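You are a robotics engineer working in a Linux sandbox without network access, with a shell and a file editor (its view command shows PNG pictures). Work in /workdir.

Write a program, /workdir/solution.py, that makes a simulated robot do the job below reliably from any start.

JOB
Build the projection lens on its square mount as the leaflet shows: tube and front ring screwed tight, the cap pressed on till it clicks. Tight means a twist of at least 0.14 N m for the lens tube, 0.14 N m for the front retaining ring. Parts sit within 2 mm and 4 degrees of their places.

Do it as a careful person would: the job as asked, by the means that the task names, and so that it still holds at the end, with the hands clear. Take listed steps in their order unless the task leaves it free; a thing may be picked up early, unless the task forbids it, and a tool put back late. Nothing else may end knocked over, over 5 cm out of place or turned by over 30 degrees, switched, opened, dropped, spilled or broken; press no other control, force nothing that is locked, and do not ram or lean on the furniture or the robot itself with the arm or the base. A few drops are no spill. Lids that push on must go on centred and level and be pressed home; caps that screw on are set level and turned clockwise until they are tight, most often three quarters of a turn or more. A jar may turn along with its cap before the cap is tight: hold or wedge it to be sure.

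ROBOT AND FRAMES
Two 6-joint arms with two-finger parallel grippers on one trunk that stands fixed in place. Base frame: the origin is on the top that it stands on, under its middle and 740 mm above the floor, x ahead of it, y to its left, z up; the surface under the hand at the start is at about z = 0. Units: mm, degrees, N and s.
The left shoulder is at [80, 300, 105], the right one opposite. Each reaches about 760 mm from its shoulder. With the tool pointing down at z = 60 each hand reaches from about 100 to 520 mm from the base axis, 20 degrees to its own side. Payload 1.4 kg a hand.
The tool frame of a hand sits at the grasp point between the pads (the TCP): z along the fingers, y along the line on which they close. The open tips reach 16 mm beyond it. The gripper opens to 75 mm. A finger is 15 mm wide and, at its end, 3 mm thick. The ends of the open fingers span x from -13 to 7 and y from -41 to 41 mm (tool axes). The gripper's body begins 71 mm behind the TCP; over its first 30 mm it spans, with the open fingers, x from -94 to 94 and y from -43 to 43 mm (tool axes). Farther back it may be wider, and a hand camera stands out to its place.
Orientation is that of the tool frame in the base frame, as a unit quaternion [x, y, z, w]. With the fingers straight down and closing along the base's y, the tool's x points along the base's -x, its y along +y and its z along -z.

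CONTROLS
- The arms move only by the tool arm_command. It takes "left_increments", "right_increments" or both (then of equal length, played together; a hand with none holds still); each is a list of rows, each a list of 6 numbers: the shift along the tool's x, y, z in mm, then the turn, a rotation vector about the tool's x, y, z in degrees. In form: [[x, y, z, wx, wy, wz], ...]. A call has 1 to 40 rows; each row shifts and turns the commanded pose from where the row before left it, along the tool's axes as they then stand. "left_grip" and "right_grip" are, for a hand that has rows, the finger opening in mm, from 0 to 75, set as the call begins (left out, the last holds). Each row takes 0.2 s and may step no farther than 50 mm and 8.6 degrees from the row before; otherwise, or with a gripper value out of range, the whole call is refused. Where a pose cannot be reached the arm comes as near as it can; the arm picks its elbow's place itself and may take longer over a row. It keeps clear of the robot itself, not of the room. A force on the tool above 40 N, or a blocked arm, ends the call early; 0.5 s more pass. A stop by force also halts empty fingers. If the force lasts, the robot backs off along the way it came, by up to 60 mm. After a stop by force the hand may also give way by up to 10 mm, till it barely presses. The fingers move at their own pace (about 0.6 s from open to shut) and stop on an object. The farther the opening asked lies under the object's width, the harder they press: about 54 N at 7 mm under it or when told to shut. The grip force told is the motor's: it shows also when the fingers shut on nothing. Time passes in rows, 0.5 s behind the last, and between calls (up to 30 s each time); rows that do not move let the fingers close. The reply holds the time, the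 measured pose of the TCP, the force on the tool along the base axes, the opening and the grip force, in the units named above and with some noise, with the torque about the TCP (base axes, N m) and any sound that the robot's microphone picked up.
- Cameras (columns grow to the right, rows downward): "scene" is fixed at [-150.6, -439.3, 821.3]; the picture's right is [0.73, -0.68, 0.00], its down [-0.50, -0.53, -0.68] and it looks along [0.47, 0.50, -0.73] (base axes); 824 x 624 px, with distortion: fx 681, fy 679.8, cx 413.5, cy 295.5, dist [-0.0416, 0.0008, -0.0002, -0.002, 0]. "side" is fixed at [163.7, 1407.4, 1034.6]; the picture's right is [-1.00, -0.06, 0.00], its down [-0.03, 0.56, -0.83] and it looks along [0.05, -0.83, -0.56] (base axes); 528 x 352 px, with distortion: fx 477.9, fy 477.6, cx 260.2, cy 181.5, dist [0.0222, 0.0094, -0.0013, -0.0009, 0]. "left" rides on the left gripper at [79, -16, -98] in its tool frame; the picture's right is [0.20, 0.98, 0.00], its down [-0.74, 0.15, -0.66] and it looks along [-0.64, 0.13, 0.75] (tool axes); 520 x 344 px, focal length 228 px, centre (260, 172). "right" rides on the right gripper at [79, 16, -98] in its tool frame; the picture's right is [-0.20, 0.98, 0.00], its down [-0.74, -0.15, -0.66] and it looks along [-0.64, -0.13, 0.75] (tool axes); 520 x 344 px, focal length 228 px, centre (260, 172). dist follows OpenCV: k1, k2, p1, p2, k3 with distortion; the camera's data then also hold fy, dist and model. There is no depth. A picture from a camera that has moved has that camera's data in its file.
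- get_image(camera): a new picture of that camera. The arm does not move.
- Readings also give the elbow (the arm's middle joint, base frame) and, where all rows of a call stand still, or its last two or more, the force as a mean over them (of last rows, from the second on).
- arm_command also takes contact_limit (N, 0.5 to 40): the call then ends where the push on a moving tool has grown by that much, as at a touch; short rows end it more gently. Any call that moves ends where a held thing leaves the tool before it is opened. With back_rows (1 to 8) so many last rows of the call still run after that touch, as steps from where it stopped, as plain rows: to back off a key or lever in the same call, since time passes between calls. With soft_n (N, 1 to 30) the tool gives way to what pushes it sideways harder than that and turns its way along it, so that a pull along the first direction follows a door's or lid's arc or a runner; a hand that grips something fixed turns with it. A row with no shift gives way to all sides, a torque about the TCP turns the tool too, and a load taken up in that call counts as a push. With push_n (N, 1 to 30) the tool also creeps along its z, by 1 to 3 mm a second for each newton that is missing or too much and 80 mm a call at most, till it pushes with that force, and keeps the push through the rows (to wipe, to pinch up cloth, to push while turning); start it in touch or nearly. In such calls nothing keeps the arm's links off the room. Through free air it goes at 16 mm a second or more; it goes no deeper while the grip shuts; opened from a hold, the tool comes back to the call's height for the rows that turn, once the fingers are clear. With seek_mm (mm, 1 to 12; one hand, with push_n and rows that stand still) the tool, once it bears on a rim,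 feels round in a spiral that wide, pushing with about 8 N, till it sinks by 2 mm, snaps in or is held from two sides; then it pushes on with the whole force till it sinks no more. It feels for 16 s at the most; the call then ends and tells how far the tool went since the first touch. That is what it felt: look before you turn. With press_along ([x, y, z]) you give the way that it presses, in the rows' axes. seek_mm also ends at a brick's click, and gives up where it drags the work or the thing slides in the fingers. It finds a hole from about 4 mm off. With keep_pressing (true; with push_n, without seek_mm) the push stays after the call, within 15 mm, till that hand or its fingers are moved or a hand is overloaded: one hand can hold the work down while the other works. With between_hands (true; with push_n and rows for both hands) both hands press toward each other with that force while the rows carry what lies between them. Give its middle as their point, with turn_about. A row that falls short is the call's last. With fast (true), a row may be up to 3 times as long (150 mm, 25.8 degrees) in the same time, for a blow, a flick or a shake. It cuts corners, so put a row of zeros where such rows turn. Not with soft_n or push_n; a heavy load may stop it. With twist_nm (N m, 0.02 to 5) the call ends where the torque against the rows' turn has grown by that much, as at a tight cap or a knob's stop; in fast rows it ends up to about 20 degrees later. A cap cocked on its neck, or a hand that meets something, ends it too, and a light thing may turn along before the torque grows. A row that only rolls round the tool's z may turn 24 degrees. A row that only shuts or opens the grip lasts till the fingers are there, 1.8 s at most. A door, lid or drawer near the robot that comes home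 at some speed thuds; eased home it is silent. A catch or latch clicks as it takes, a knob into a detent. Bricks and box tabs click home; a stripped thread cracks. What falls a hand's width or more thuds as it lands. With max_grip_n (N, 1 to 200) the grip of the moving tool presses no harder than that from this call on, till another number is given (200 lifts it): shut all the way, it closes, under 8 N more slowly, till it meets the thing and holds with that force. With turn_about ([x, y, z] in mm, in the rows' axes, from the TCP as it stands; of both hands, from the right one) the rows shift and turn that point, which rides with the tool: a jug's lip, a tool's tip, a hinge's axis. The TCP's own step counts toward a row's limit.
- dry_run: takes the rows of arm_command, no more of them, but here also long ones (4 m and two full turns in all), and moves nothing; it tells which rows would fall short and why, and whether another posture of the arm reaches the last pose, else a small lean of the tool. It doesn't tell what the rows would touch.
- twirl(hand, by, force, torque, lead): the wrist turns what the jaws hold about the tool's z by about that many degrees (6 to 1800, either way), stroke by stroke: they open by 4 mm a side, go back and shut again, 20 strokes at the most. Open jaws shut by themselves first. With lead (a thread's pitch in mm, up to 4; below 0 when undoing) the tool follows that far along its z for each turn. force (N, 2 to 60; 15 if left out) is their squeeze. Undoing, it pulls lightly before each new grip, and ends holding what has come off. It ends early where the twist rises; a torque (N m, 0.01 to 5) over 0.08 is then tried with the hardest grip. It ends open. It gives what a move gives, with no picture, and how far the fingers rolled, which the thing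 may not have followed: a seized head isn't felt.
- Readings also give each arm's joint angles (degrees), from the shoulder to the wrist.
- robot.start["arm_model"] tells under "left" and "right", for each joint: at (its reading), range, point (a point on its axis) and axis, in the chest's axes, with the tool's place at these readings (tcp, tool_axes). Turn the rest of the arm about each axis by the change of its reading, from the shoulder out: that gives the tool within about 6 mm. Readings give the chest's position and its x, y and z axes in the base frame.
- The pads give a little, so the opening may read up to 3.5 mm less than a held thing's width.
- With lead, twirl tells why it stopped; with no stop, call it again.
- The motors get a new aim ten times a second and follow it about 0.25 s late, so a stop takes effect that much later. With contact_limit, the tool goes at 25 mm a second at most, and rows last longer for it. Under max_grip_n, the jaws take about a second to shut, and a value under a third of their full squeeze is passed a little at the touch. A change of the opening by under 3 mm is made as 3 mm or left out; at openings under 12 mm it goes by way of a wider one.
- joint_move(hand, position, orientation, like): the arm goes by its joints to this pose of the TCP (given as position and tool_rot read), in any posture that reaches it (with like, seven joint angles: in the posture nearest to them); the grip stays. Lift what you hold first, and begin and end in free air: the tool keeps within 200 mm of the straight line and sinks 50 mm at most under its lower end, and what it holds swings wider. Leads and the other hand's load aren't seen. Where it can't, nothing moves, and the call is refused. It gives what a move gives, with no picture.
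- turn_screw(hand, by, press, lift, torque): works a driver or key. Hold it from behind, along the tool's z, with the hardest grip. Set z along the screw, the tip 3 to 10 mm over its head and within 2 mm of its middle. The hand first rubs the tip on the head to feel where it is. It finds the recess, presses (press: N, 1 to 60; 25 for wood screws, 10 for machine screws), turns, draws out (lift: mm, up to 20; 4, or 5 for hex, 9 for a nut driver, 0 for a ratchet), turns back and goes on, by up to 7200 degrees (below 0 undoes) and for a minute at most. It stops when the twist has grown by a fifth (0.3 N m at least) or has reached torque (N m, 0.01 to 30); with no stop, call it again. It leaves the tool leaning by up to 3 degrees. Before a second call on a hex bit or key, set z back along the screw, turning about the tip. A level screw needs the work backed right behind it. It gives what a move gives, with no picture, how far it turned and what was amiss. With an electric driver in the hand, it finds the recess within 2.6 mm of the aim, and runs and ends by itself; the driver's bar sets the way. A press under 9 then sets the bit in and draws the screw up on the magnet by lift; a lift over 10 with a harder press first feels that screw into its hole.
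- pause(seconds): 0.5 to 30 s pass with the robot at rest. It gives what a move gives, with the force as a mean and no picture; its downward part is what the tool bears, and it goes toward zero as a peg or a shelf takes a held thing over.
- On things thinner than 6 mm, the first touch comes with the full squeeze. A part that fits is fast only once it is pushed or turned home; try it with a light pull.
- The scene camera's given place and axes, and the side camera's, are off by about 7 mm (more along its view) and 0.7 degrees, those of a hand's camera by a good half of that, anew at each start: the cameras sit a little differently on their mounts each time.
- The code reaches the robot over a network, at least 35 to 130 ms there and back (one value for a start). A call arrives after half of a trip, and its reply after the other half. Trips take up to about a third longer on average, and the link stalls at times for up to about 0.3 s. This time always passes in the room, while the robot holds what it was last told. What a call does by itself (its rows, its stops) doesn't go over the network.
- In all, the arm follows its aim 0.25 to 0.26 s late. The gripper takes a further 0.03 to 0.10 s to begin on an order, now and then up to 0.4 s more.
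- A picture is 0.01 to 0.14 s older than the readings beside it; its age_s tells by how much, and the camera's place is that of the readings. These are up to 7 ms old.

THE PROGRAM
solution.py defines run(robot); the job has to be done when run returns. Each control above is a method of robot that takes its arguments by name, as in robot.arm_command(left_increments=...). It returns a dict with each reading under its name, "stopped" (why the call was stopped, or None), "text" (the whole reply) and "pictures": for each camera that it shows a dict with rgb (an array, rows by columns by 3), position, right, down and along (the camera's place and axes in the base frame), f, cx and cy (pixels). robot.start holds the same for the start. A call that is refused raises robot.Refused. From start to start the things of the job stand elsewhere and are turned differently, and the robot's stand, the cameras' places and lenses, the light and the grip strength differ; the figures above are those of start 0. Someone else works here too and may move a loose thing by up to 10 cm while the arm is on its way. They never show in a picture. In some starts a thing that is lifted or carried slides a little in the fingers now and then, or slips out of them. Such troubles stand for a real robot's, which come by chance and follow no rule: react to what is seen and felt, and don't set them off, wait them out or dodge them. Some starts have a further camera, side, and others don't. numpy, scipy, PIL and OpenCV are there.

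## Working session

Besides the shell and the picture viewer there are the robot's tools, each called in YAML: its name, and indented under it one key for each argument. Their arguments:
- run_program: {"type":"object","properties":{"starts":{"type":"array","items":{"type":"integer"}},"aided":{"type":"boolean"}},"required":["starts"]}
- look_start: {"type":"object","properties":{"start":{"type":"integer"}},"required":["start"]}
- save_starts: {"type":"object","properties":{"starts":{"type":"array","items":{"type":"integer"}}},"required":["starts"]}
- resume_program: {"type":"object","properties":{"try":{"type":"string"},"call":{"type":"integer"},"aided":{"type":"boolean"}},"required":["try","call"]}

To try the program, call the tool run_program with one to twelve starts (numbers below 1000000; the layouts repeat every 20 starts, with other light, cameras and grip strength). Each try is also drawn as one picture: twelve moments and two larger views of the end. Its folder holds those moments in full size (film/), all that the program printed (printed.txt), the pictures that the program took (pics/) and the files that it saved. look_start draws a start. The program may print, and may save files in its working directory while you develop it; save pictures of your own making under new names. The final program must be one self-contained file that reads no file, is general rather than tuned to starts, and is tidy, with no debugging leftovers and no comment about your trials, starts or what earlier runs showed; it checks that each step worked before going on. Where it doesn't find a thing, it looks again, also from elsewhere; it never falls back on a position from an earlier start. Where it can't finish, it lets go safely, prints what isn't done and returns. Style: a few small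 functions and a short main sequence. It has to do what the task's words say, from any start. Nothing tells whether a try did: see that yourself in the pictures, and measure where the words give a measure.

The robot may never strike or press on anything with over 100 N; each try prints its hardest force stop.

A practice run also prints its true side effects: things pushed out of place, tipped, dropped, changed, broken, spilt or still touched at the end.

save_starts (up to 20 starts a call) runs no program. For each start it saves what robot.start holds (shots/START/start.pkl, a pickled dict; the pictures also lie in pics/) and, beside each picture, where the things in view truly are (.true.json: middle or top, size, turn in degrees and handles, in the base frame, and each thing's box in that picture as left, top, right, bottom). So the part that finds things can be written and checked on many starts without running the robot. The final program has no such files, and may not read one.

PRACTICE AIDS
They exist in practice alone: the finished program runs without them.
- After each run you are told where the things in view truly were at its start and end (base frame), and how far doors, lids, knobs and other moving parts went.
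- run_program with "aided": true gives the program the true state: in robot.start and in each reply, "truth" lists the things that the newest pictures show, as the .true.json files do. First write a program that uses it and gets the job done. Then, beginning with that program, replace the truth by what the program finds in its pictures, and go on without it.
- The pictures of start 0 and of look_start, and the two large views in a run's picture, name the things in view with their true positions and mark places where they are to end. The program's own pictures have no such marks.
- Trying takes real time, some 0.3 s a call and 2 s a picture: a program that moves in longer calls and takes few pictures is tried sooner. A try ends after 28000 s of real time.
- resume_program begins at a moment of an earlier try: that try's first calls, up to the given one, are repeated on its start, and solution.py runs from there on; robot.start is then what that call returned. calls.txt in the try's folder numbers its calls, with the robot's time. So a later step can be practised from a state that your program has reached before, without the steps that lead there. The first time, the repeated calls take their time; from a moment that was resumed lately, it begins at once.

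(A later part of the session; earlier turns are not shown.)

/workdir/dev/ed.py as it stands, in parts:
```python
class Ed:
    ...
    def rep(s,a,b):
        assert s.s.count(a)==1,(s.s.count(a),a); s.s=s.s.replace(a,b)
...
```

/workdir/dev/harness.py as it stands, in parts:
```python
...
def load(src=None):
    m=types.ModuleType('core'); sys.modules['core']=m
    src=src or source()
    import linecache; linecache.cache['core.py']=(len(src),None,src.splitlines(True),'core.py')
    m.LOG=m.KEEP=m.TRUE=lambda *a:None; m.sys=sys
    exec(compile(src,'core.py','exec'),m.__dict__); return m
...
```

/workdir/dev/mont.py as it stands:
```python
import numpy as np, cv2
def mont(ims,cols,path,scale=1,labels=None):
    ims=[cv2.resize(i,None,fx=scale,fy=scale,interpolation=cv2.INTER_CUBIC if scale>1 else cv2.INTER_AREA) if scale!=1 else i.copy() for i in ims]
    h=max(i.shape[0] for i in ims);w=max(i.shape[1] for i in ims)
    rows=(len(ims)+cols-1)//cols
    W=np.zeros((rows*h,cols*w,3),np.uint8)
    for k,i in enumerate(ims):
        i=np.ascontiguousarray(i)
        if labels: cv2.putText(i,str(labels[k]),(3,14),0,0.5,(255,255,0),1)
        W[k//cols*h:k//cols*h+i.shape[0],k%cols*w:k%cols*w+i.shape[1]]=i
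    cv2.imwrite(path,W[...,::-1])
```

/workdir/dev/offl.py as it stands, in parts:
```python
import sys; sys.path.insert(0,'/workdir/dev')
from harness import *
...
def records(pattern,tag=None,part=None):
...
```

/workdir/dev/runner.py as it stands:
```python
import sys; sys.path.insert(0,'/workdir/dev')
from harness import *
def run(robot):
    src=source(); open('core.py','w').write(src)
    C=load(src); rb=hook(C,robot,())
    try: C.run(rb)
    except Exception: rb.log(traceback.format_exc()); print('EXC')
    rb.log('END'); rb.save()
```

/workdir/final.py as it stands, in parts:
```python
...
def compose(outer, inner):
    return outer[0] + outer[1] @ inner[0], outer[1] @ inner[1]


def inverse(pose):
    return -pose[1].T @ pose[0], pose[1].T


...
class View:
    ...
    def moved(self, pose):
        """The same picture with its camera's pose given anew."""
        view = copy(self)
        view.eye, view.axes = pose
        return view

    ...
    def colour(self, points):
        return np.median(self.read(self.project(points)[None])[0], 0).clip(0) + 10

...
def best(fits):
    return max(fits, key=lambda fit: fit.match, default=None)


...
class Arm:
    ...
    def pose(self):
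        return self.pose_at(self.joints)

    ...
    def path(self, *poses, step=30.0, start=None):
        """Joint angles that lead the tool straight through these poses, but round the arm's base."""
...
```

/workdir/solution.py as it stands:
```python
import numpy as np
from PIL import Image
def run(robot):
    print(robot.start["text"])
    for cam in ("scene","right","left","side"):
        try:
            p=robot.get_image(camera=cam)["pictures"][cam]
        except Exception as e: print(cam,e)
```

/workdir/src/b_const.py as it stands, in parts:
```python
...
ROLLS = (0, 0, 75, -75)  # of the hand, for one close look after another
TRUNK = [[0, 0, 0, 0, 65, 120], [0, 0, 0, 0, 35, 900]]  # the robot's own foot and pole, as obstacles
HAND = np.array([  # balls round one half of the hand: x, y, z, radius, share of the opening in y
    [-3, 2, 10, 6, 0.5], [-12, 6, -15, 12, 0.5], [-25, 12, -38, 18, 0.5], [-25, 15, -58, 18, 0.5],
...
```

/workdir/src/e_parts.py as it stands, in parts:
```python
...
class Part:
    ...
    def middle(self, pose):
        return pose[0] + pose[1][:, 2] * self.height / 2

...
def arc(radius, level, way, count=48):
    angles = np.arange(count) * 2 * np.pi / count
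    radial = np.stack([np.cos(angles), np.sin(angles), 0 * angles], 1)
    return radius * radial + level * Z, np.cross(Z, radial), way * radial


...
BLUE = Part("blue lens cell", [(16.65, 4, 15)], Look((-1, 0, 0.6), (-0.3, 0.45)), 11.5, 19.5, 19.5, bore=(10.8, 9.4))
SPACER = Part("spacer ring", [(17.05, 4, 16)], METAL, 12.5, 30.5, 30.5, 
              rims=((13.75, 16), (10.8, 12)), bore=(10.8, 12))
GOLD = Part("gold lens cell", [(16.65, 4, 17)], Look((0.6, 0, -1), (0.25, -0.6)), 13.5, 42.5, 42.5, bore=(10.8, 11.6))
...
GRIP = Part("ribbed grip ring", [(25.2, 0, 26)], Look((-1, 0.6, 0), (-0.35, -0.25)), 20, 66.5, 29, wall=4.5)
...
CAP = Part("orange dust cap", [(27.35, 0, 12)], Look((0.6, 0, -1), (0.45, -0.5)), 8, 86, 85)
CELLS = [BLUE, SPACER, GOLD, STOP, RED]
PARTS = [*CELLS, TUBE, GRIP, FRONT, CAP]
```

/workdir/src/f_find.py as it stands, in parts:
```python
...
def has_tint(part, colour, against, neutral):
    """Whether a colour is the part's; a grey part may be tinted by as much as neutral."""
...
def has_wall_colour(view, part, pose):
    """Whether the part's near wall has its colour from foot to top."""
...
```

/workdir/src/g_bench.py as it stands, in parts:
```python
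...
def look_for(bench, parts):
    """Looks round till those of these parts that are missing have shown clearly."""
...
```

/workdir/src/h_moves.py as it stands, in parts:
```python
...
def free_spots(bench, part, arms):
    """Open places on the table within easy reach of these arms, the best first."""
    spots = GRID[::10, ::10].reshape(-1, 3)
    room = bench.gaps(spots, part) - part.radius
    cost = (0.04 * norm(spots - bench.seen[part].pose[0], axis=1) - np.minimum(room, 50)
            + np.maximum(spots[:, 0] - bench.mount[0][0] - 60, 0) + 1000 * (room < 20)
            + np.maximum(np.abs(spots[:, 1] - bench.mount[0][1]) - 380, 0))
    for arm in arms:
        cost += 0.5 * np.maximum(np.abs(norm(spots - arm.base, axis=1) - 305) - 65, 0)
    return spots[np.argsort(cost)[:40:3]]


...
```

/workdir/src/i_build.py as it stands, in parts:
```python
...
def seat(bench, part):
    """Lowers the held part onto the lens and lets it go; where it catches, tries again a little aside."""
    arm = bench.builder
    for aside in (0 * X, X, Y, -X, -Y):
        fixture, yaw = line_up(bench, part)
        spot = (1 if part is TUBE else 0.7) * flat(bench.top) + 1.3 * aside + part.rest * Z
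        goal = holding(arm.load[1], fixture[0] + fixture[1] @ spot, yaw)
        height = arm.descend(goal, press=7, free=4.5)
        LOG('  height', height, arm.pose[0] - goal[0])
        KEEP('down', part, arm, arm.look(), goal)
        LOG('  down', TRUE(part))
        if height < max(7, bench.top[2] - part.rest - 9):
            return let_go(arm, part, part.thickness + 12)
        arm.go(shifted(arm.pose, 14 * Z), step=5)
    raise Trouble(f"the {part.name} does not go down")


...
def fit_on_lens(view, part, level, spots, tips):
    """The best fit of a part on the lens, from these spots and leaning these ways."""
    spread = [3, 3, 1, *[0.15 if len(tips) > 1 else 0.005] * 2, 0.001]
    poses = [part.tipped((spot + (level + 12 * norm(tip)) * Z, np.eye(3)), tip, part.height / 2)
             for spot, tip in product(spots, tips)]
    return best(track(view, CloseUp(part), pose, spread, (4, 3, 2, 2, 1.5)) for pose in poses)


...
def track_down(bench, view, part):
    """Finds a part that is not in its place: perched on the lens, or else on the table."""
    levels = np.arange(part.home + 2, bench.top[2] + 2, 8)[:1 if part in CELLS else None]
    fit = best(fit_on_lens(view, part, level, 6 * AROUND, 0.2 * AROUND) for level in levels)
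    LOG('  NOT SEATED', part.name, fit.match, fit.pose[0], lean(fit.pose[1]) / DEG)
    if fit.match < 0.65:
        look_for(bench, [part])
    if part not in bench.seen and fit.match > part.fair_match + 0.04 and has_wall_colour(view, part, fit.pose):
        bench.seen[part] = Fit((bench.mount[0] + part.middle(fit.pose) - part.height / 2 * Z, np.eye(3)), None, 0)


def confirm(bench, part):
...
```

View /tmp/o.png

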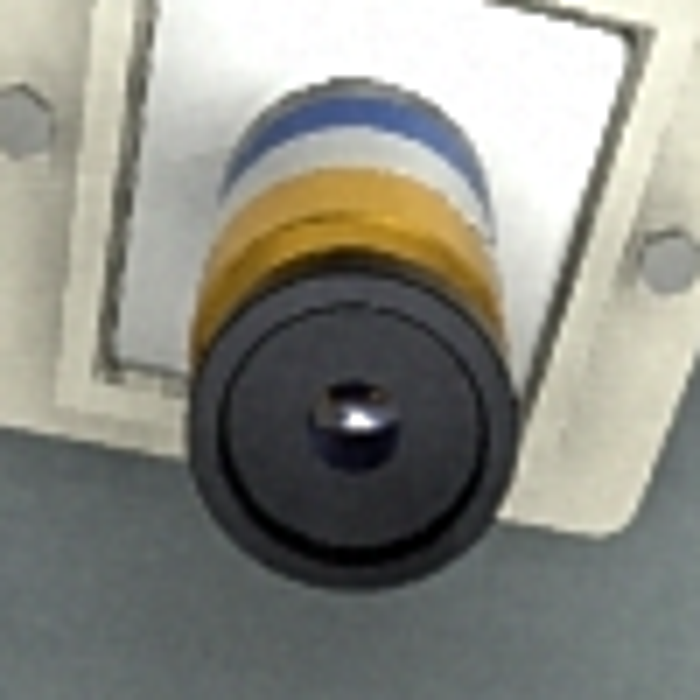

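```bash
cd /workdir && sed -n 1,94p src/e_parts.py; nproc; cat > /tmp/w2.py <<'E'
import sys; sys.path.insert(0,'/workdir/dev')
from offl import *
from multiprocessing import Pool
def rim_colour(view,part,pose):
    pts=arc(part.walls[-1][0]-1.5,part.height,1)[0]@pose[1].T+pose[0]
    return has_tint(part,view.colour(pts),view.grey,0.35)
def job(pat):
    out=[]
    for d in records(pat,'after'):
        if 'foot' not in d: continue
        v=d['view']; v=v.moved(compose(inverse(d['extra']),(v.eye,v.axes)))
        P=d['P']; ok=abs(d['foot'][2]-(P.home if P is GRIP else P.rest))<1.5 and norm(d['foot'][:2])<3 and d['tilt']<4
        on=norm(d['foot'][:2])<15 and d['foot'][2]>14
        if ok and P is not CAP: Q=PARTS[PARTS.index(P)+1]; kind='absent'
        elif ok or (on and abs(d['foot'][2]-P.home)<1.5 and d['tilt']<4): continue
        else: Q=P; kind='PERCHED' if on else 'away'
        if Q in (GRIP,CAP) and kind=='absent': continue
        levels=np.arange(Q.home+2,max(Q.rest+Q.height,0)+2,8)[:1 if Q in CELLS else None]
        fit=best(fit_on_lens(v,Q,l,6*AROUND,0.2*AROUND) for l in levels)
        out.append((kind,Q.name,d['run'],round(fit.match,2),has_wall_colour(v,Q,fit.pose),rim_colour(v,Q,fit.pose)))
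    return out
pats=[p.split('/')[-2] for p in sorted(glob.glob('/workdir/runs/03[2-5]*/data.pkl'))]
with Pool(4) as p: R=sum(p.map(job,pats),[])
pickle.dump(R,open('/tmp/w2.pkl','wb'))
for P in PARTS:
    a=[r for r in R if r[1]==P.name and r[0]!='PERCHED']
    if a: print(P.name,len(a),'max',max(r[3] for r in a),'wall',sorted(r[3] for r in a if r[4])[-4:],'rim',sorted(r[3] for r in a if r[5])[-4:],P.fair_match)
for r in R:
    if r[0]=='PERCHED': print(r)
E
time python3 /tmp/w2.py
```

```text
# ---------------------------------------------------------------- parts

@dataclass(frozen=True)
class Look:
    shade: tuple  # weights of red, green and blue that set a part off from the table
    tint: tuple   # how much redder and bluer than the table it is


@dataclass(eq=False)
class Part:
    """A round part: its shape, its look, and how it is held and seated."""

    name: str
    walls: list   # radius, foot and top of each outer wall
    look: Look
    hold: float   # height above its foot at which the fingers bite
    rest: float   # height of its foot where it is let go on the lens
    home: float   # height of its foot in the finished lens
    rims: tuple = ()   # on bare metal: radius and height of each inner edge that may show
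    bore: tuple = ()   # radius and height of the edge of its dark opening
    wall: float = 0.0  # on rubber, which is taken by its wall: the wall's thickness

    @property
    def shade(self):
        return np.float32(self.look.shade)

    @property
    def fair_match(self):
        """The least match that tells it on the lens; a grey part is more easily mistaken."""
        return 0.4 if any(self.look.tint) else 0.55

    @property
    def radius(self):
        return max(radius for radius, _, _ in self.walls)

    @property
    def height(self):
        return self.walls[-1][2]

    @property
    def thickness(self):
        """How thick it is between the fingers."""
        return self.wall or 2 * self.walls[-1][0]

    @property
    def opening(self):
        return min(self.thickness + (16 if self.wall else 22), 75)

    @property
    def play(self):
        """How far it may slide down in the fingers and still be held."""
        return self.height - self.hold + 4

    def tipped(self, pose, tip, level):
        """A pose of it, turned about the point of its axis at this height."""
        axes = turn(tip) @ pose[1]
        return pose[0] + level * (pose[1][:, 2] - axes[:, 2]), axes

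    def middle(self, pose):
        return pose[0] + pose[1][:, 2] * self.height / 2

    @property
    def shapes(self):
        """The ways in which it may show on the table."""
        return [Rim(self, inner) for inner in self.rims] or [self]

    def outline(self, eye):
        """Points, tangents and outward directions of its silhouette, as seen from a point."""
        points, tangents, outward = joined([edge for wall in self.walls for edge in wall_outline(wall, eye)])
        sight = (points - eye) / norm(points - eye, axis=1, keepdims=True)
        probes = (points + 0.3 * outward)[:, None] + np.arange(-70, 70)[:, None] * sight[:, None]
        off_axis, level = norm(probes[..., :2], axis=-1), probes[..., 2]
        free = ~np.any([(off_axis < radius) & (level > foot) & (level < top)
                        for radius, foot, top in self.walls], (0, 2))
        return points[free], tangents[free], outward[free]

    def lying(self, spot, yaw):
        """Its pose on its side, with its top toward yaw."""
        slope = (self.radius - self.walls[-1][0]) / (0.8 * self.height)
        axes = turn(Z * yaw) @ turn(Y * (np.pi / 2 + slope))
        return spot + Z * (self.radius - 0.3 * slope * self.height) - axes[:, 2] * self.height / 2, axes

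    def teetering(self, spot, yaw):
        """Its pose balanced on the rim of its foot, leaning toward yaw."""
        tip = np.arctan2(self.radius, 0.45 * self.height)
        axes = turn(Z * yaw) @ turn(Y * tip)
        return spot + Z * self.radius * np.sin(tip) - flat(axes[:, 2]) * self.height / 2, axes


class Rim:
    """A part of bare metal, which shows on the table by its pale top alone."""

    shade = BRIGHT

2
spacer ring 36 max 0.59 wall [0.53] rim [0.57, 0.57, 0.57, 0.59] 0.55
gold lens cell 37 max 0.51 wall [] rim [] 0.4
aperture stop 43 max 0.6 wall [0.49, 0.5, 0.51, 0.51] rim [0.49, 0.5, 0.5, 0.51] 0.55
red lens cell 35 max 0.42 wall [] rim [0.36] 0.4
lens tube 56 max 0.46 wall [0.43, 0.43, 0.44, 0.46] rim [0.45, 0.45, 0.45, 0.46] 0.55
front retaining ring 40 max 0.49 wall [0.43, 0.44, 0.45, 0.46] rim [0.44, 0.45, 0.46, 0.49] 0.55
orange dust cap 1 max 0.28 wall [] rim [] 0.4
('PERCHED', 'spacer ring', '032/21', 0.75, True, np.True_)
('PERCHED', 'gold lens cell', '033/35', 0.86, True, np.True_)
('PERCHED', 'front retaining ring', '033/60', 0.94, True, np.True_)
('PERCHED', 'aperture stop', '035/66', 0.87, False, np.True_)
('PERCHED', 'aperture stop', '035/66', 0.86, False, np.True_)
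('PERCHED', 'aperture stop', '035/66', 0.9, False, np.True_)
('PERCHED', 'aperture stop', '035/66', 0.89, False, np.True_)
('PERCHED', 'aperture stop', '035/66', 0.89, False, np.True_)
('PERCHED', 'aperture stop', '035/66', 0.89, False, np.True_)
('PERCHED', 'aperture stop', '035/66', 0.91, False, np.True_)
('PERCHED', 'aperture stop', '035/66', 0.91, False, np.True_)
('PERCHED', 'aperture stop', '035/68', 0.84, True, np.True_)
real	2m53.523s
user	5m22.295s
sys	0m1.021s
```

```bash
cd /workdir && cat > /tmp/h.py <<'E'
import glob,re,collections
H=collections.defaultdict(list)
for f in sorted(glob.glob('/workdir/runs/03[2-5]*/log.txt')):
    h=None
    for l in open(f):
        m=re.search(r'  height (\S+)',l)
        if m:
            if h is not None: H['retry'].append((h,f[14:25]))
            h=float(m[1])
        m=re.search(r'  after (.*?) [01]\.\d+ .*T\[(.*?)\] (\d+)',l)
        if m and h is not None:
            H[m[1]].append((h,int(m[3]),m[2].split()[2],f[14:25])); h=None
for k,v in H.items():
    v.sort(); print(k,len(v),'min',v[0][0],'med',v[len(v)//2][0],v[-6:])
E
python3 /tmp/h.py
```

```text
blue lens cell 36 min -1.06 med 0.18 [(0.83, 0, '19.5', '035_start31'), (0.89, 0, '19.5', '033_start21'), (0.94, 0, '19.5', '033_start31'), (1.02, 0, '19.5', '032_start28'), (1.1, 0, '19.5', '033_start35'), (2.43, 0, '19.5', '032_start58')]
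spacer ring 36 min -1.05 med 0.0 [(0.68, 0, '30.', '032_start57'), (0.93, 0, '30.', '035_start69'), (0.94, 0, '30.', '035_start31'), (1.22, 0, '30.', '033_start31'), (1.43, 8, '32.', '032_start21'), (2.75, 0, '30.', '035_start71')]
gold lens cell 37 min -1.46 med -0.29 [(0.52, 0, '42.5', '035_start67'), (0.54, 0, '42.5', '033_start63'), (0.66, 0, '42.5', '032_start55'), (0.91, 0, '42.5', '032_start21'), (1.53, 0, '42.5', '033_start35'), (4.12, 9, '44.5', '033_start35')]
aperture stop 37 min -1.71 med 0.93 [(2.39, 0, '55.5', '033_start60'), (2.46, 0, '55.5', '032_start20'), (2.49, 0, '55.5', '033_start61'), (3.18, 0, '55.5', '035_start67'), (3.8, 11, '57.5', '035_start68'), (5.4, 12, '57.5', '035_start66')]
red lens cell 35 min -1.26 med 0.15 [(0.7, 0, '64.', '033_start35'), (0.72, 0, '64.', '032_start28'), (0.8, 0, '64.', '035_start68'), (0.89, 0, '64.', '035_start34'), (1.18, 0, '64.', '035_start67'), (2.29, 0, '64.', '033_start63')]
lens tube 31 min -0.08 med 1.25 [(2.27, 0, '19.5', '035_start71'), (2.35, 0, '19.5', '033_start38'), (2.57, 0, '19.5', '032_start58'), (3.57, 0, '19.5', '035_start65'), (24.21, 0, '19.5', '032_start55'), (45.51, 0, '19.5', '032_start44')]
ribbed grip ring 31 min -2.92 med -0.19 [(1.19, 0, '29.', '035_start65'), (1.29, 0, '29.', '032_start52'), (1.71, 0, '29.', '035_start72'), (1.82, 0, '29.', '035_start71'), (3.49, 0, '29.', '032_start44'), (6.54, 0, '29.', '035_start64')]
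front retaining ring 29 min -3.47 med -0.17 [(0.5, 0, '76.', '035_start68'), (0.54, 0, '76.', '032_start44'), (0.62, 0, '76.', '033_start62'), (0.7, 0, '76.', '033_start38'), (0.75, 0, '76.', '035_start31'), (0.86, 0, '76.', '033_start34')]
orange dust cap 30 min -1.34 med -0.19 [(0.5, 0, '86.', '035_start65'), (0.53, 0, '86.', '033_start38'), (0.57, 0, '86.', '033_start35'), (0.58, 0, '86.', '033_start30'), (0.74, 0, '86.', '032_start58'), (0.99, 0, '86.', '035_start31')]
retry 3 min 57.23 med 58.62 [(57.23, '033_start21'), (58.62, '032_start57'), (58.74, '032_start57')]
```

```bash
cd /workdir && cat > /tmp/e.py <<'E'
import sys; sys.path.insert(0,'/workdir/dev')
from ed import Ed
with Ed('i_build.py') as e:
    e.rep('''        look_for(bench, [part])
    if part not in bench.seen and fit.match > part.fair_match + 0.04 and has_wall_colour(view, part, fit.pose):
        bench.seen[part] = Fit((bench.mount[0] + part.middle(fit.pose) - part.height / 2 * Z, np.eye(3)), None, 0)
''','''        look_for(bench, [part])
        if part in bench.seen or fit.match < part.fair_match + 0.04 or not has_wall_colour(view, part, fit.pose):
            return
    bench.seen[part] = Fit((bench.mount[0] + part.middle(fit.pose) - part.height / 2 * Z, np.eye(3)), None, 0)
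''')
    e.rep("if height < max(7, bench.top[2] - part.rest - 9):","if height < (3.6 if part in CELLS else max(7, bench.top[2] - part.rest - 9)):")
with Ed('b_const.py') as e:
    e.rep('''TRUNK = [[0, 0, 0, 0, 65, 120], [0, 0, 0, 0, 35, 900]]  # the robot's own foot and pole, as obstacles
''','''TRUNK = [  # the robot's own foot and pole, and the strip that its arms stand on, as obstacles
    [0, 0, 0, 0, 65, 120], [0, 0, 0, 0, 35, 900], [60, 0, 30, 400, 15, 65]]
''')
with Ed('e_parts.py') as e:
    e.rep("12.5, 30.5, 30.5, \n","12.5, 30.5, 30.5,\n")
E
cat dev/ed.py; python3 /tmp/e.py; python3 dev/plan20.py > /tmp/plan20.txt; cut -c1-260 /tmp/plan20.txt; python3 - <<'E'
import json,glob
xs=[]
for f in glob.glob('/workdir/shots/*/pics/*scene.true.json'):
    for t in json.load(open(f))['things']: xs.append((t['centre'][0],t['centre'][1],t['name']))
print(sorted(set(xs))[:12])
E
```

```text
class Ed:
    def __init__(s,p): s.p='/workdir/src/'+p; s.s=open(s.p).read()
    def __enter__(s): return s
    def __exit__(s,e,*a):
        if e is None: open(s.p,'w').write(s.s)
    def rep(s,a,b):
        assert s.s.count(a)==1,(s.s.count(a),a); s.s=s.s.replace(a,b)
    def between(s,a,b,new):
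        i=s.s.index(a); j=s.s.index(b,i) if b else len(s.s); s.s=s.s[:i]+new+s.s[j:]
0 blu:l30/-10 | spa:r-15/0>(205,-30)6/0 l0/0 | gol:l0/0 | ape:l30/0 | red:l-105/0 | len:r-86/47>(205,-30)-100/47 l0/-0@90 | rib:l-7/0@-45 | fro:l15/-10 | ora:l0/0@90 1.1s
1 blu:l0/0 | spa:r75/0>(180,70)3/0 l0/0 | gol:l15/0 | ape:l-45/0 | red:l0/0 | len:r48/47>(180,-105)-116/47 l-75/0@90 | rib:l42/0@45 | fro:l-45/0@45 | ora:l15/0@90 1.1s
2 blu:NONE | spa:r30/0 | gol:l0/0>(180,20)-5/0 r0/0 | ape:r30/0 | red:r45/0 | len:r9/0>(279,-525)7/0 r7/47>(280,-530)-92/47 r0/-0 | rib:r-12/0 | fro:r0/0 | ora:r30/0 1.2s
3 blu:r0/0 | spa:r0/0 | gol:r75/0 | ape:r0/0 | red:l15/-30>(180,20)-13/-30 r0/-0 | len:r-49/47>(305,-530)-95/47 r0/0 | rib:r3/0 | fro:r0/0 | ora:r15/0 1.0s
4 blu:l15/0>(180,45)-9/0 r0/0 | spa:r-105/0 | gol:r0/0 | ape:r90/0 | red:r-75/0 | len:r-56/17>(354,-485)-103/17 r78/47>(330,-480)-105/47 r0/0 | rib:r74/0 | fro:r0/0 | ora:r0/0 1.8s
5 blu:r0/-10 | spa:r0/0 | gol:r75/0 | ape:r0/0 | red:l0/0>(180,45)-5/0 r0/0 | len:r12/30>(364,-482)86/30 r85/41>(355,-480)12/-53 r0/0 | rib:l-58/0>(230,20)7/0 r4/0 | fro:r0/0 | ora:r105/10@90 3.0s
6 blu:r0/0 | spa:r-105/0 | gol:r0/0 | ape:r-30/-10 | red:r0/0 | len:r-62/0>(314,-457)85/0 r85/41>(305,-455)-8/-53 r0/0 | rib:l-74/0>(255,-5)1/0 r4/0 | fro:r-105/0 | ora:r105/10@90 2.1s
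7 blu:r15/0 | spa:r-105/0 | gol:r30/0 | ape:r0/0 | red:l0/0>(180,45)4/0 r0/0 | len:r70/47>(380,-405)-100/47 r0/0 | rib:l-43/0>(230,20)-8/0 r4/0 | fro:r105/0 | ora:r45/0 2.1s
8 blu:l0/0 | spa:l-15/-10 | gol:l30/0 | ape:l0/0 | red:r-30/-30>(180,45)24/-30 l0/-0 | len:r-71/0>(335,-244)10/0 r10/47>(180,-5)-106/47 l0/-0@90 | rib:l4/0@-45 | fro:l-105/10@90 | ora:l0/0@90 1.4s
9 blu:l0/0 | spa:r60/0>(205,20)-4/0 l0/0 | gol:l-60/0 | ape:r-30/-30>(205,20)19/-30 l0/-0 | red:l0/0 | len:r37/0>(325,-249)-83/0 r-83/41>(180,20)11/-53 l0/0@90 | rib:l4/0@-45 | fro:l0/0@45 | ora:l-105/0@90 1.8s
10 blu:l0/0 | spa:r0/0>(180,-5)-3/0 l0/0 | gol:l105/0 | ape:l30/-10 | red:l-105/0 | len:r77/0>(350,-361)85/0 r85/41>(180,45)9/-53 l-0/-0@90 | rib:l7/0@-45 | fro:l0/0@45 | ora:l15/0@90 1.4s
11 blu:l30/0 | spa:l0/-10 | gol:l0/0 | ape:l-75/-10 | red:l0/0 | len:r0/0>(205,-30)6/0 l0/0@90 | rib:l42/0@45 | fro:l0/-10 | ora:l0/0@90 1.4s
12 blu:l0/0 | spa:l-105/10 | gol:l15/0 | ape:l-90/0 | red:l-30/0 | len:r-15/-30>(180,20)16/-30 l0/-0 | rib:l-4/0 | fro:l0/0 | ora:l45/0 1.1s
13 blu:r-105/0 | spa:r75/0 | gol:l0/-30>(180,45)-23/-30 r0/0 | ape:r30/-10 | red:r-105/10@90 | len:r-41/0>(310,-299)-92/0 r-92/41>(330,-305)1/-53 r0/0@90 | rib:l-74/0>(180,-5)4/0 r-4/0@45 | fro:r0/0 | ora:r15/0@45 2.9s
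14 blu:l0/0 | spa:r-30/-30>(205,-30)18/-30 l0/-0 | gol:l-30/0 | ape:l15/0 | red:l-75/0 | len:r82/41>(205,-30)19/-53 l0/-0@90 | rib:l-7/0@-45 | fro:r0/0>(180,-5)4/0 l0/0@45 | ora:l-75/0@90 1.3s
15 blu:l0/0 | spa:r60/0>(205,20)-6/0 l0/0 | gol:r45/0>(205,20)-8/0 l0/0 | ape:l-30/-10 | red:l15/0 | len:r15/47>(230,-5)-99/47 l0/0@90 | rib:l6/0@-45 | fro:l0/0@45 | ora:l0/0@90 1.6s
16 blu:r-74/10 | spa:r0/0 | gol:l0/0>(180,45)0/0 r0/0 | ape:r-90/0 | red:r-60/0 | len:r92/41>(280,-405)6/-53 r0/-0 | rib:l-6/0>(180,70)-3/0 r3/0 | fro:r0/0 | ora:r60/0 2.0s
17 blu:r105/10@45 | spa:r90/0 | gol:r0/0 | ape:r0/0 | red:r-15/0 | len:r0/0@90 | rib:l4/0>(180,45)-9/0 r4/0@-45 | fro:r-105/0 | ora:l-75/0>(205,20)15/0 r0/0@45 2.3s
18 blu:r-105/10@45 | spa:r30/0 | gol:r15/0 | ape:r30/0 | red:r-45/-10 | len:r75/47>(330,-280)94/47 r0/0@90 | rib:l42/0>(180,45)-41/0 r4/0@-45 | fro:r0/-10 | ora:l0/0>(155,70)25/0 r-90/0@45 2.0s
19 blu:r-15/0 | spa:r0/0 | gol:NONE | ape:r-30/-10 | red:r0/0 | len:r0/0 | rib:r-12/0 | fro:r15/0 | ora:r75/0 0.3s
[(92.0, 60.0, 'gold lens cell'), (102.0, -111.0, 'blue lens cell'), (122.0, -114.0, 'red lens cell'), (124.0, -99.0, 'blue lens cell'), (143.0, -340.0, 'front retaining ring'), (145.0, -182.0, 'blue lens cell'), (149.0, 10.0, 'gold lens cell'), (152.0, 98.0, 'red lens cell'), (159.0, -25.0, 'red lens cell'), (160.0, 96.0, 'aperture stop'), (162.0, -23.0, 'gold lens cell'), (162.0, 120.0, 'ribbed grip ring')]
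```

```bash
cd /workdir && cat > /tmp/e.py <<'E'
import sys; sys.path.insert(0,'/workdir/dev')
from ed import Ed
with Ed('b_const.py') as e:
    e.rep('''TRUNK = [  # the robot's own foot and pole, and the strip that its arms stand on, as obstacles
    [0, 0, 0, 0, 65, 120], [0, 0, 0, 0, 35, 900], [60, 0, 30, 400, 15, 65]]
''','''TRUNK = [  # the robot's own pole and its foot, and the feet of its arms, as obstacles
    [0, 0, 0, 0, 35, 900], [0, 0, 0, 0, 65, 120], [60, 300, 0, 130, 42, 68], [60, -300, 0, 130, 42, 68]]
''')
E
python3 /tmp/e.py; python3 dev/plan20.py > /tmp/plan20b.txt; diff <(sed 's/ [0-9.]*s$//' /tmp/plan20.txt) <(sed 's/ [0-9.]*s$//' /tmp/plan20b.txt) | cut -c1-260; grep -c NONE /tmp/plan20b.txt; grep -l '143.0' shots/*/pics/*scene.true.json | head
```

```text
2,3c2,3
< 1 blu:l0/0 | spa:r75/0>(180,70)3/0 l0/0 | gol:l15/0 | ape:l-45/0 | red:l0/0 | len:r48/47>(180,-105)-116/47 l-75/0@90 | rib:l42/0@45 | fro:l-45/0@45 | ora:l15/0@90
< 2 blu:NONE | spa:r30/0 | gol:l0/0>(180,20)-5/0 r0/0 | ape:r30/0 | red:r45/0 | len:r9/0>(279,-525)7/0 r7/47>(280,-530)-92/47 r0/-0 | rib:r-12/0 | fro:r0/0 | ora:r30/0
---
> 1 blu:l0/0 | spa:r75/0>(130,20)-2/0 l15/0 | gol:l15/0 | ape:l-45/0 | red:l0/0 | len:r48/47>(130,70)-118/47 l0/-0@90 | rib:l42/0@45 | fro:l-45/0@45 | ora:l15/0@90
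> 2 blu:r-15/0 | spa:r30/0 | gol:l0/0>(180,20)-5/0 r0/0 | ape:r30/0 | red:r45/0 | len:r9/0>(279,-525)7/0 r7/47>(280,-530)-92/47 r0/-0 | rib:r-12/0 | fro:r0/0 | ora:r30/0
5c5
< 4 blu:l15/0>(180,45)-9/0 r0/0 | spa:r-105/0 | gol:r0/0 | ape:r90/0 | red:r-75/0 | len:r-56/17>(354,-485)-103/17 r78/47>(330,-480)-105/47 r0/0 | rib:r74/0 | fro:r0/0 | ora:r0/0
---
> 4 blu:l15/0>(180,45)-9/0 r0/0 | spa:r-105/0 | gol:r0/0 | ape:r90/0 | red:r0/0 | len:r-56/17>(354,-485)-103/17 r78/47>(330,-480)-105/47 r0/0 | rib:r74/0 | fro:r0/0 | ora:r0/0
9,11c9,11
< 8 blu:l0/0 | spa:l-15/-10 | gol:l30/0 | ape:l0/0 | red:r-30/-30>(180,45)24/-30 l0/-0 | len:r-71/0>(335,-244)10/0 r10/47>(180,-5)-106/47 l0/-0@90 | rib:l4/0@-45 | fro:l-105/10@90 | ora:l0/0@90
< 9 blu:l0/0 | spa:r60/0>(205,20)-4/0 l0/0 | gol:l-60/0 | ape:r-30/-30>(205,20)19/-30 l0/-0 | red:l0/0 | len:r37/0>(325,-249)-83/0 r-83/41>(180,20)11/-53 l0/0@90 | rib:l4/0@-45 | fro:l0/0@45 | ora:l-105/0@90
< 10 blu:l0/0 | spa:r0/0>(180,-5)-3/0 l0/0 | gol:l105/0 | ape:l30/-10 | red:l-105/0 | len:r77/0>(350,-361)85/0 r85/41>(180,45)9/-53 l-0/-0@90 | rib:l7/0@-45 | fro:l0/0@45 | ora:l15/0@90
---
> 8 blu:l0/0 | spa:l-15/-10 | gol:l15/0 | ape:l0/0 | red:r-30/-30>(180,20)5/-30 l0/-0 | len:r-72/47>(155,-55)-87/47 l0/0@90 | rib:l4/0@-45 | fro:l-105/10@90 | ora:l0/0@90
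> 9 blu:l0/0 | spa:r60/0>(155,-55)-7/0 l0/0 | gol:l-60/0 | ape:r-30/-30>(205,20)-1/-30 l0/-0 | red:l0/0 | len:r37/0>(325,-249)-83/0 r-83/41>(155,-55)32/-53 l0/0@90 | rib:l4/0@-45 | fro:l0/0@45 | ora:l-105/0@90
> 10 blu:l0/0 | spa:r0/0>(155,-30)-5/0 l0/0 | gol:l105/0 | ape:l30/-10 | red:l-105/0 | len:r77/0>(350,-361)85/0 r85/41>(130,-55)27/-53 l0/-0@90 | rib:l7/0@-45 | fro:l0/0@45 | ora:l15/0@90
13,20c13,20
< 12 blu:l0/0 | spa:l-105/10 | gol:l15/0 | ape:l-90/0 | red:l-30/0 | len:r-15/-30>(180,20)16/-30 l0/-0 | rib:l-4/0 | fro:l0/0 | ora:l45/0
< 13 blu:r-105/0 | spa:r75/0 | gol:l0/-30>(180,45)-23/-30 r0/0 | ape:r30/-10 | red:r-105/10@90 | len:r-41/0>(310,-299)-92/0 r-92/41>(330,-305)1/-53 r0/0@90 | rib:l-74/0>(180,-5)4/0 r-4/0@45 | fro:r0/0 | ora:r15/0@45
< 14 blu:l0/0 | spa:r-30/-30>(205,-30)18/-30 l0/-0 | gol:l-30/0 | ape:l15/0 | red:l-75/0 | len:r82/41>(205,-30)19/-53 l0/-0@90 | rib:l-7/0@-45 | fro:r0/0>(180,-5)4/0 l0/0@45 | ora:l-75/0@90
< 15 blu:l0/0 | spa:r60/0>(205,20)-6/0 l0/0 | gol:r45/0>(205,20)-8/0 l0/0 | ape:l-30/-10 | red:l15/0 | len:r15/47>(230,-5)-99/47 l0/0@90 | rib:l6/0@-45 | fro:l0/0@45 | ora:l0/0@90
< 16 blu:r-74/10 | spa:r0/0 | gol:l0/0>(180,45)0/0 r0/0 | ape:r-90/0 | red:r-60/0 | len:r92/41>(280,-405)6/-53 r0/-0 | rib:l-6/0>(180,70)-3/0 r3/0 | fro:r0/0 | ora:r60/0
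< 17 blu:r105/10@45 | spa:r90/0 | gol:r0/0 | ape:r0/0 | red:r-15/0 | len:r0/0@90 | rib:l4/0>(180,45)-9/0 r4/0@-45 | fro:r-105/0 | ora:l-75/0>(205,20)15/0 r0/0@45
< 18 blu:r-105/10@45 | spa:r30/0 | gol:r15/0 | ape:r30/0 | red:r-45/-10 | len:r75/47>(330,-280)94/47 r0/0@90 | rib:l42/0>(180,45)-41/0 r4/0@-45 | fro:r0/-10 | ora:l0/0>(155,70)25/0 r-90/0@45
< 19 blu:r-15/0 | spa:r0/0 | gol:NONE | ape:r-30/-10 | red:r0/0 | len:r0/0 | rib:r-12/0 | fro:r15/0 | ora:r75/0
---
> 12 blu:l0/0 | spa:l-105/10 | gol:l0/0 | ape:l-90/0 | red:l-30/0 | len:r-15/-30>(155,-5)13/-30 l0/-0 | rib:l-4/0 | fro:l0/0 | ora:l45/0
> 13 blu:r-105/0 | spa:r75/0 | gol:l0/-30>(180,-5)1/-30 r0/-0 | ape:r30/-10 | red:r-105/10@90 | len:r-41/0>(310,-299)-92/0 r-92/41>(330,-305)1/-53 r0/0@90 | rib:l-74/0>(155,45)6/0 r4/0@-45 | fro:r0/0 | ora:r15/0@45
> 14 blu:l0/0 | spa:r-30/-30>(205,-30)18/-30 l0/-0 | gol:l-30/0 | ape:l0/0 | red:l-75/0 | len:r82/41>(205,-30)19/-53 l0/-0@90 | rib:l-7/0@-45 | fro:r0/0>(155,-55)3/0 l0/0@45 | ora:l-75/0@90
> 15 blu:l0/0 | spa:r60/0>(205,20)-6/0 l0/0 | gol:r45/0>(205,20)-8/0 l0/0 | ape:l-30/-10 | red:l0/0 | len:r15/47>(105,45)-101/47 l45/0@90 | rib:l6/0@-45 | fro:l0/0@45 | ora:l0/0@90
> 16 blu:r0/0 | spa:r0/0 | gol:l0/0>(130,45)10/0 r0/-10 | ape:r-90/0 | red:r-60/0 | len:r92/41>(280,-405)6/-53 r0/-0 | rib:l-6/0>(180,70)-3/0 r3/0 | fro:r0/0 | ora:r60/0
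> 17 blu:r105/10@45 | spa:r90/0 | gol:r0/0 | ape:r0/0 | red:r0/0 | len:r0/0@90 | rib:l4/0>(180,45)-9/0 r4/0@-45 | fro:r-105/0 | ora:l-75/0>(205,20)15/0 r0/0@45
> 18 blu:r-105/10@45 | spa:r30/0 | gol:r15/0 | ape:r30/0 | red:r-45/-10 | len:r75/47>(330,-280)94/47 r0/0@90 | rib:l42/0>(155,45)-17/0 r4/0@-45 | fro:r0/-10 | ora:l0/0>(155,45)-13/0 r0/0@45
> 19 blu:r0/0 | spa:r0/0 | gol:r15/0 | ape:r-30/-10 | red:r0/0 | len:r0/0 | rib:r-12/0 | fro:r15/0 | ora:r75/0
0
shots/3/pics/000_scene.true.json
```

```bash
cd /workdir && (python3 dev/lying.py 1 50 > /tmp/l1.txt & python3 dev/lying.py 2 50 > /tmp/l2.txt; wait); cat /tmp/l1.txt /tmp/l2.txt | grep -v '^   ' | grep -v 'ok tip' ; cat /tmp/l1.txt /tmp/l2.txt | grep -c 'ok tip'; cat /tmp/l1.txt /tmp/l2.txt | grep '^   ' | head -20 | cut -c1-200
```

```text
100
```

```bash
cd /workdir && cat > /tmp/e.py <<'E'
import sys; sys.path.insert(0,'/workdir/dev')
from ed import Ed
with Ed('h_moves.py') as e:
    e.rep('''    cost = (0.04 * norm(spots - bench.seen[part].pose[0], axis=1) - np.minimum(room, 50)
            + np.maximum(spots[:, 0] - bench.mount[0][0] - 60, 0) + 1000 * (room < 20)
            + np.maximum(np.abs(spots[:, 1] - bench.mount[0][1]) - 380, 0))
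''','''    middle = np.clip(spots, [180, bench.mount[0][1] - 380, 0], bench.mount[0] + [60, 380, 0])
    cost = (0.04 * norm(spots - bench.seen[part].pose[0], axis=1) + norm(spots - middle, axis=1)
            - np.minimum(room, 50) + 1000 * (room < 20))
''')
E
python3 /tmp/e.py; python3 dev/plan20.py > /tmp/plan20b.txt; grep -o '[a-z]*:[^|]*>([0-9]*,[-0-9]*)[^|]*' /tmp/plan20b.txt | awk '{print}' | sort | tr '\n' ';' | cut -c1-3500; grep -c NONE /tmp/plan20b.txt; (python3 dev/lying.py 3 40 > /tmp/l1.txt & python3 dev/lying.py 4 40 > /tmp/l2.txt; wait); cat /tmp/l1.txt /tmp/l2.txt | grep -v '^   ' | grep -v 'ok tip' ; cat /tmp/l1.txt /tmp/l2.txt | grep -c 'ok tip'; cat /tmp/l1.txt /tmp/l2.txt | grep '^   ' | head -20 | cut -c1-200; cp dev/runner.py solution.py
```

```text
ape:r-30/-30>(205,20)-1/-30 l0/-0 ;blu:l15/0>(180,45)-9/0 r0/0 ;fro:r0/0>(180,-5)4/0 l0/0@45 ;gol:l0/-30>(180,-30)2/-30 r0/-0 ;gol:l0/0>(180,20)-5/0 r0/0 ;gol:l0/0>(180,45)0/0 r0/0 ;gol:r45/0>(205,20)-8/0 l0/0 ;len:r-15/-30>(180,20)-4/-30 l0/0 ;len:r-41/0>(310,-299)-92/0 r-92/41>(330,-305)1/-53 r0/0@90 ;len:r-49/47>(305,-530)-95/47 r0/0 ;len:r-56/17>(354,-485)-103/17 r78/47>(330,-480)-105/47 r0/0 ;len:r-62/0>(314,-457)85/0 r85/41>(305,-455)-8/-53 r0/0 ;len:r-72/47>(180,-5)-106/47 l0/0@90 ;len:r-86/47>(205,-30)-100/47 l0/-0@90 ;len:r0/0>(205,-30)6/0 l0/0@90 ;len:r12/30>(364,-482)86/30 r85/41>(355,-480)12/-53 r0/0 ;len:r15/47>(230,-5)-99/47 l0/0@90 ;len:r37/0>(325,-249)-83/0 r-83/41>(180,20)-10/-53 l0/0@90 ;len:r48/47>(180,-80)-120/47 l30/-0@90 ;len:r70/47>(380,-405)-100/47 r0/0 ;len:r75/47>(330,-280)94/47 r0/0@90 ;len:r77/0>(350,-361)85/0 r85/41>(205,20)-6/-53 l-0/-0@90 ;len:r82/41>(205,-30)19/-53 l0/-0@90 ;len:r9/0>(279,-525)7/0 r7/47>(280,-530)-92/47 r0/-0 ;len:r92/41>(280,-405)6/-53 r0/-0 ;ora:l-75/0>(205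,20)15/0 r0/0@45 2.4s;ora:l0/0>(180,95)-3/0 r0/0@45 2.5s;red:l0/0>(180,45)-5/0 r0/0 ;red:l0/0>(180,45)4/0 r0/0 ;red:l15/-30>(180,20)-13/-30 r0/-0 ;red:r-30/-30>(180,45)4/-30 l0/-0 ;rib:l-43/0>(230,20)-8/0 r4/0 ;rib:l-58/0>(230,20)7/0 r4/0 ;rib:l-6/0>(180,70)-3/0 r3/0 ;rib:l-74/0>(180,-5)4/0 r-4/0@45 ;rib:l-74/0>(255,-5)1/0 r4/0 ;rib:l4/0>(180,45)-9/0 r4/0@-45 ;rib:l42/0>(180,45)-41/0 r4/0@-45 ;spa:r-15/0>(205,-30)6/0 l0/0 ;spa:r-30/-30>(205,-30)18/-30 l0/-0 ;spa:r0/0>(180,-5)-3/0 l0/0 ;spa:r60/0>(205,20)-4/0 l0/0 ;spa:r60/0>(205,20)-6/0 l0/0 ;spa:r75/0>(180,70)3/0 l0/0 ;
0
80
```

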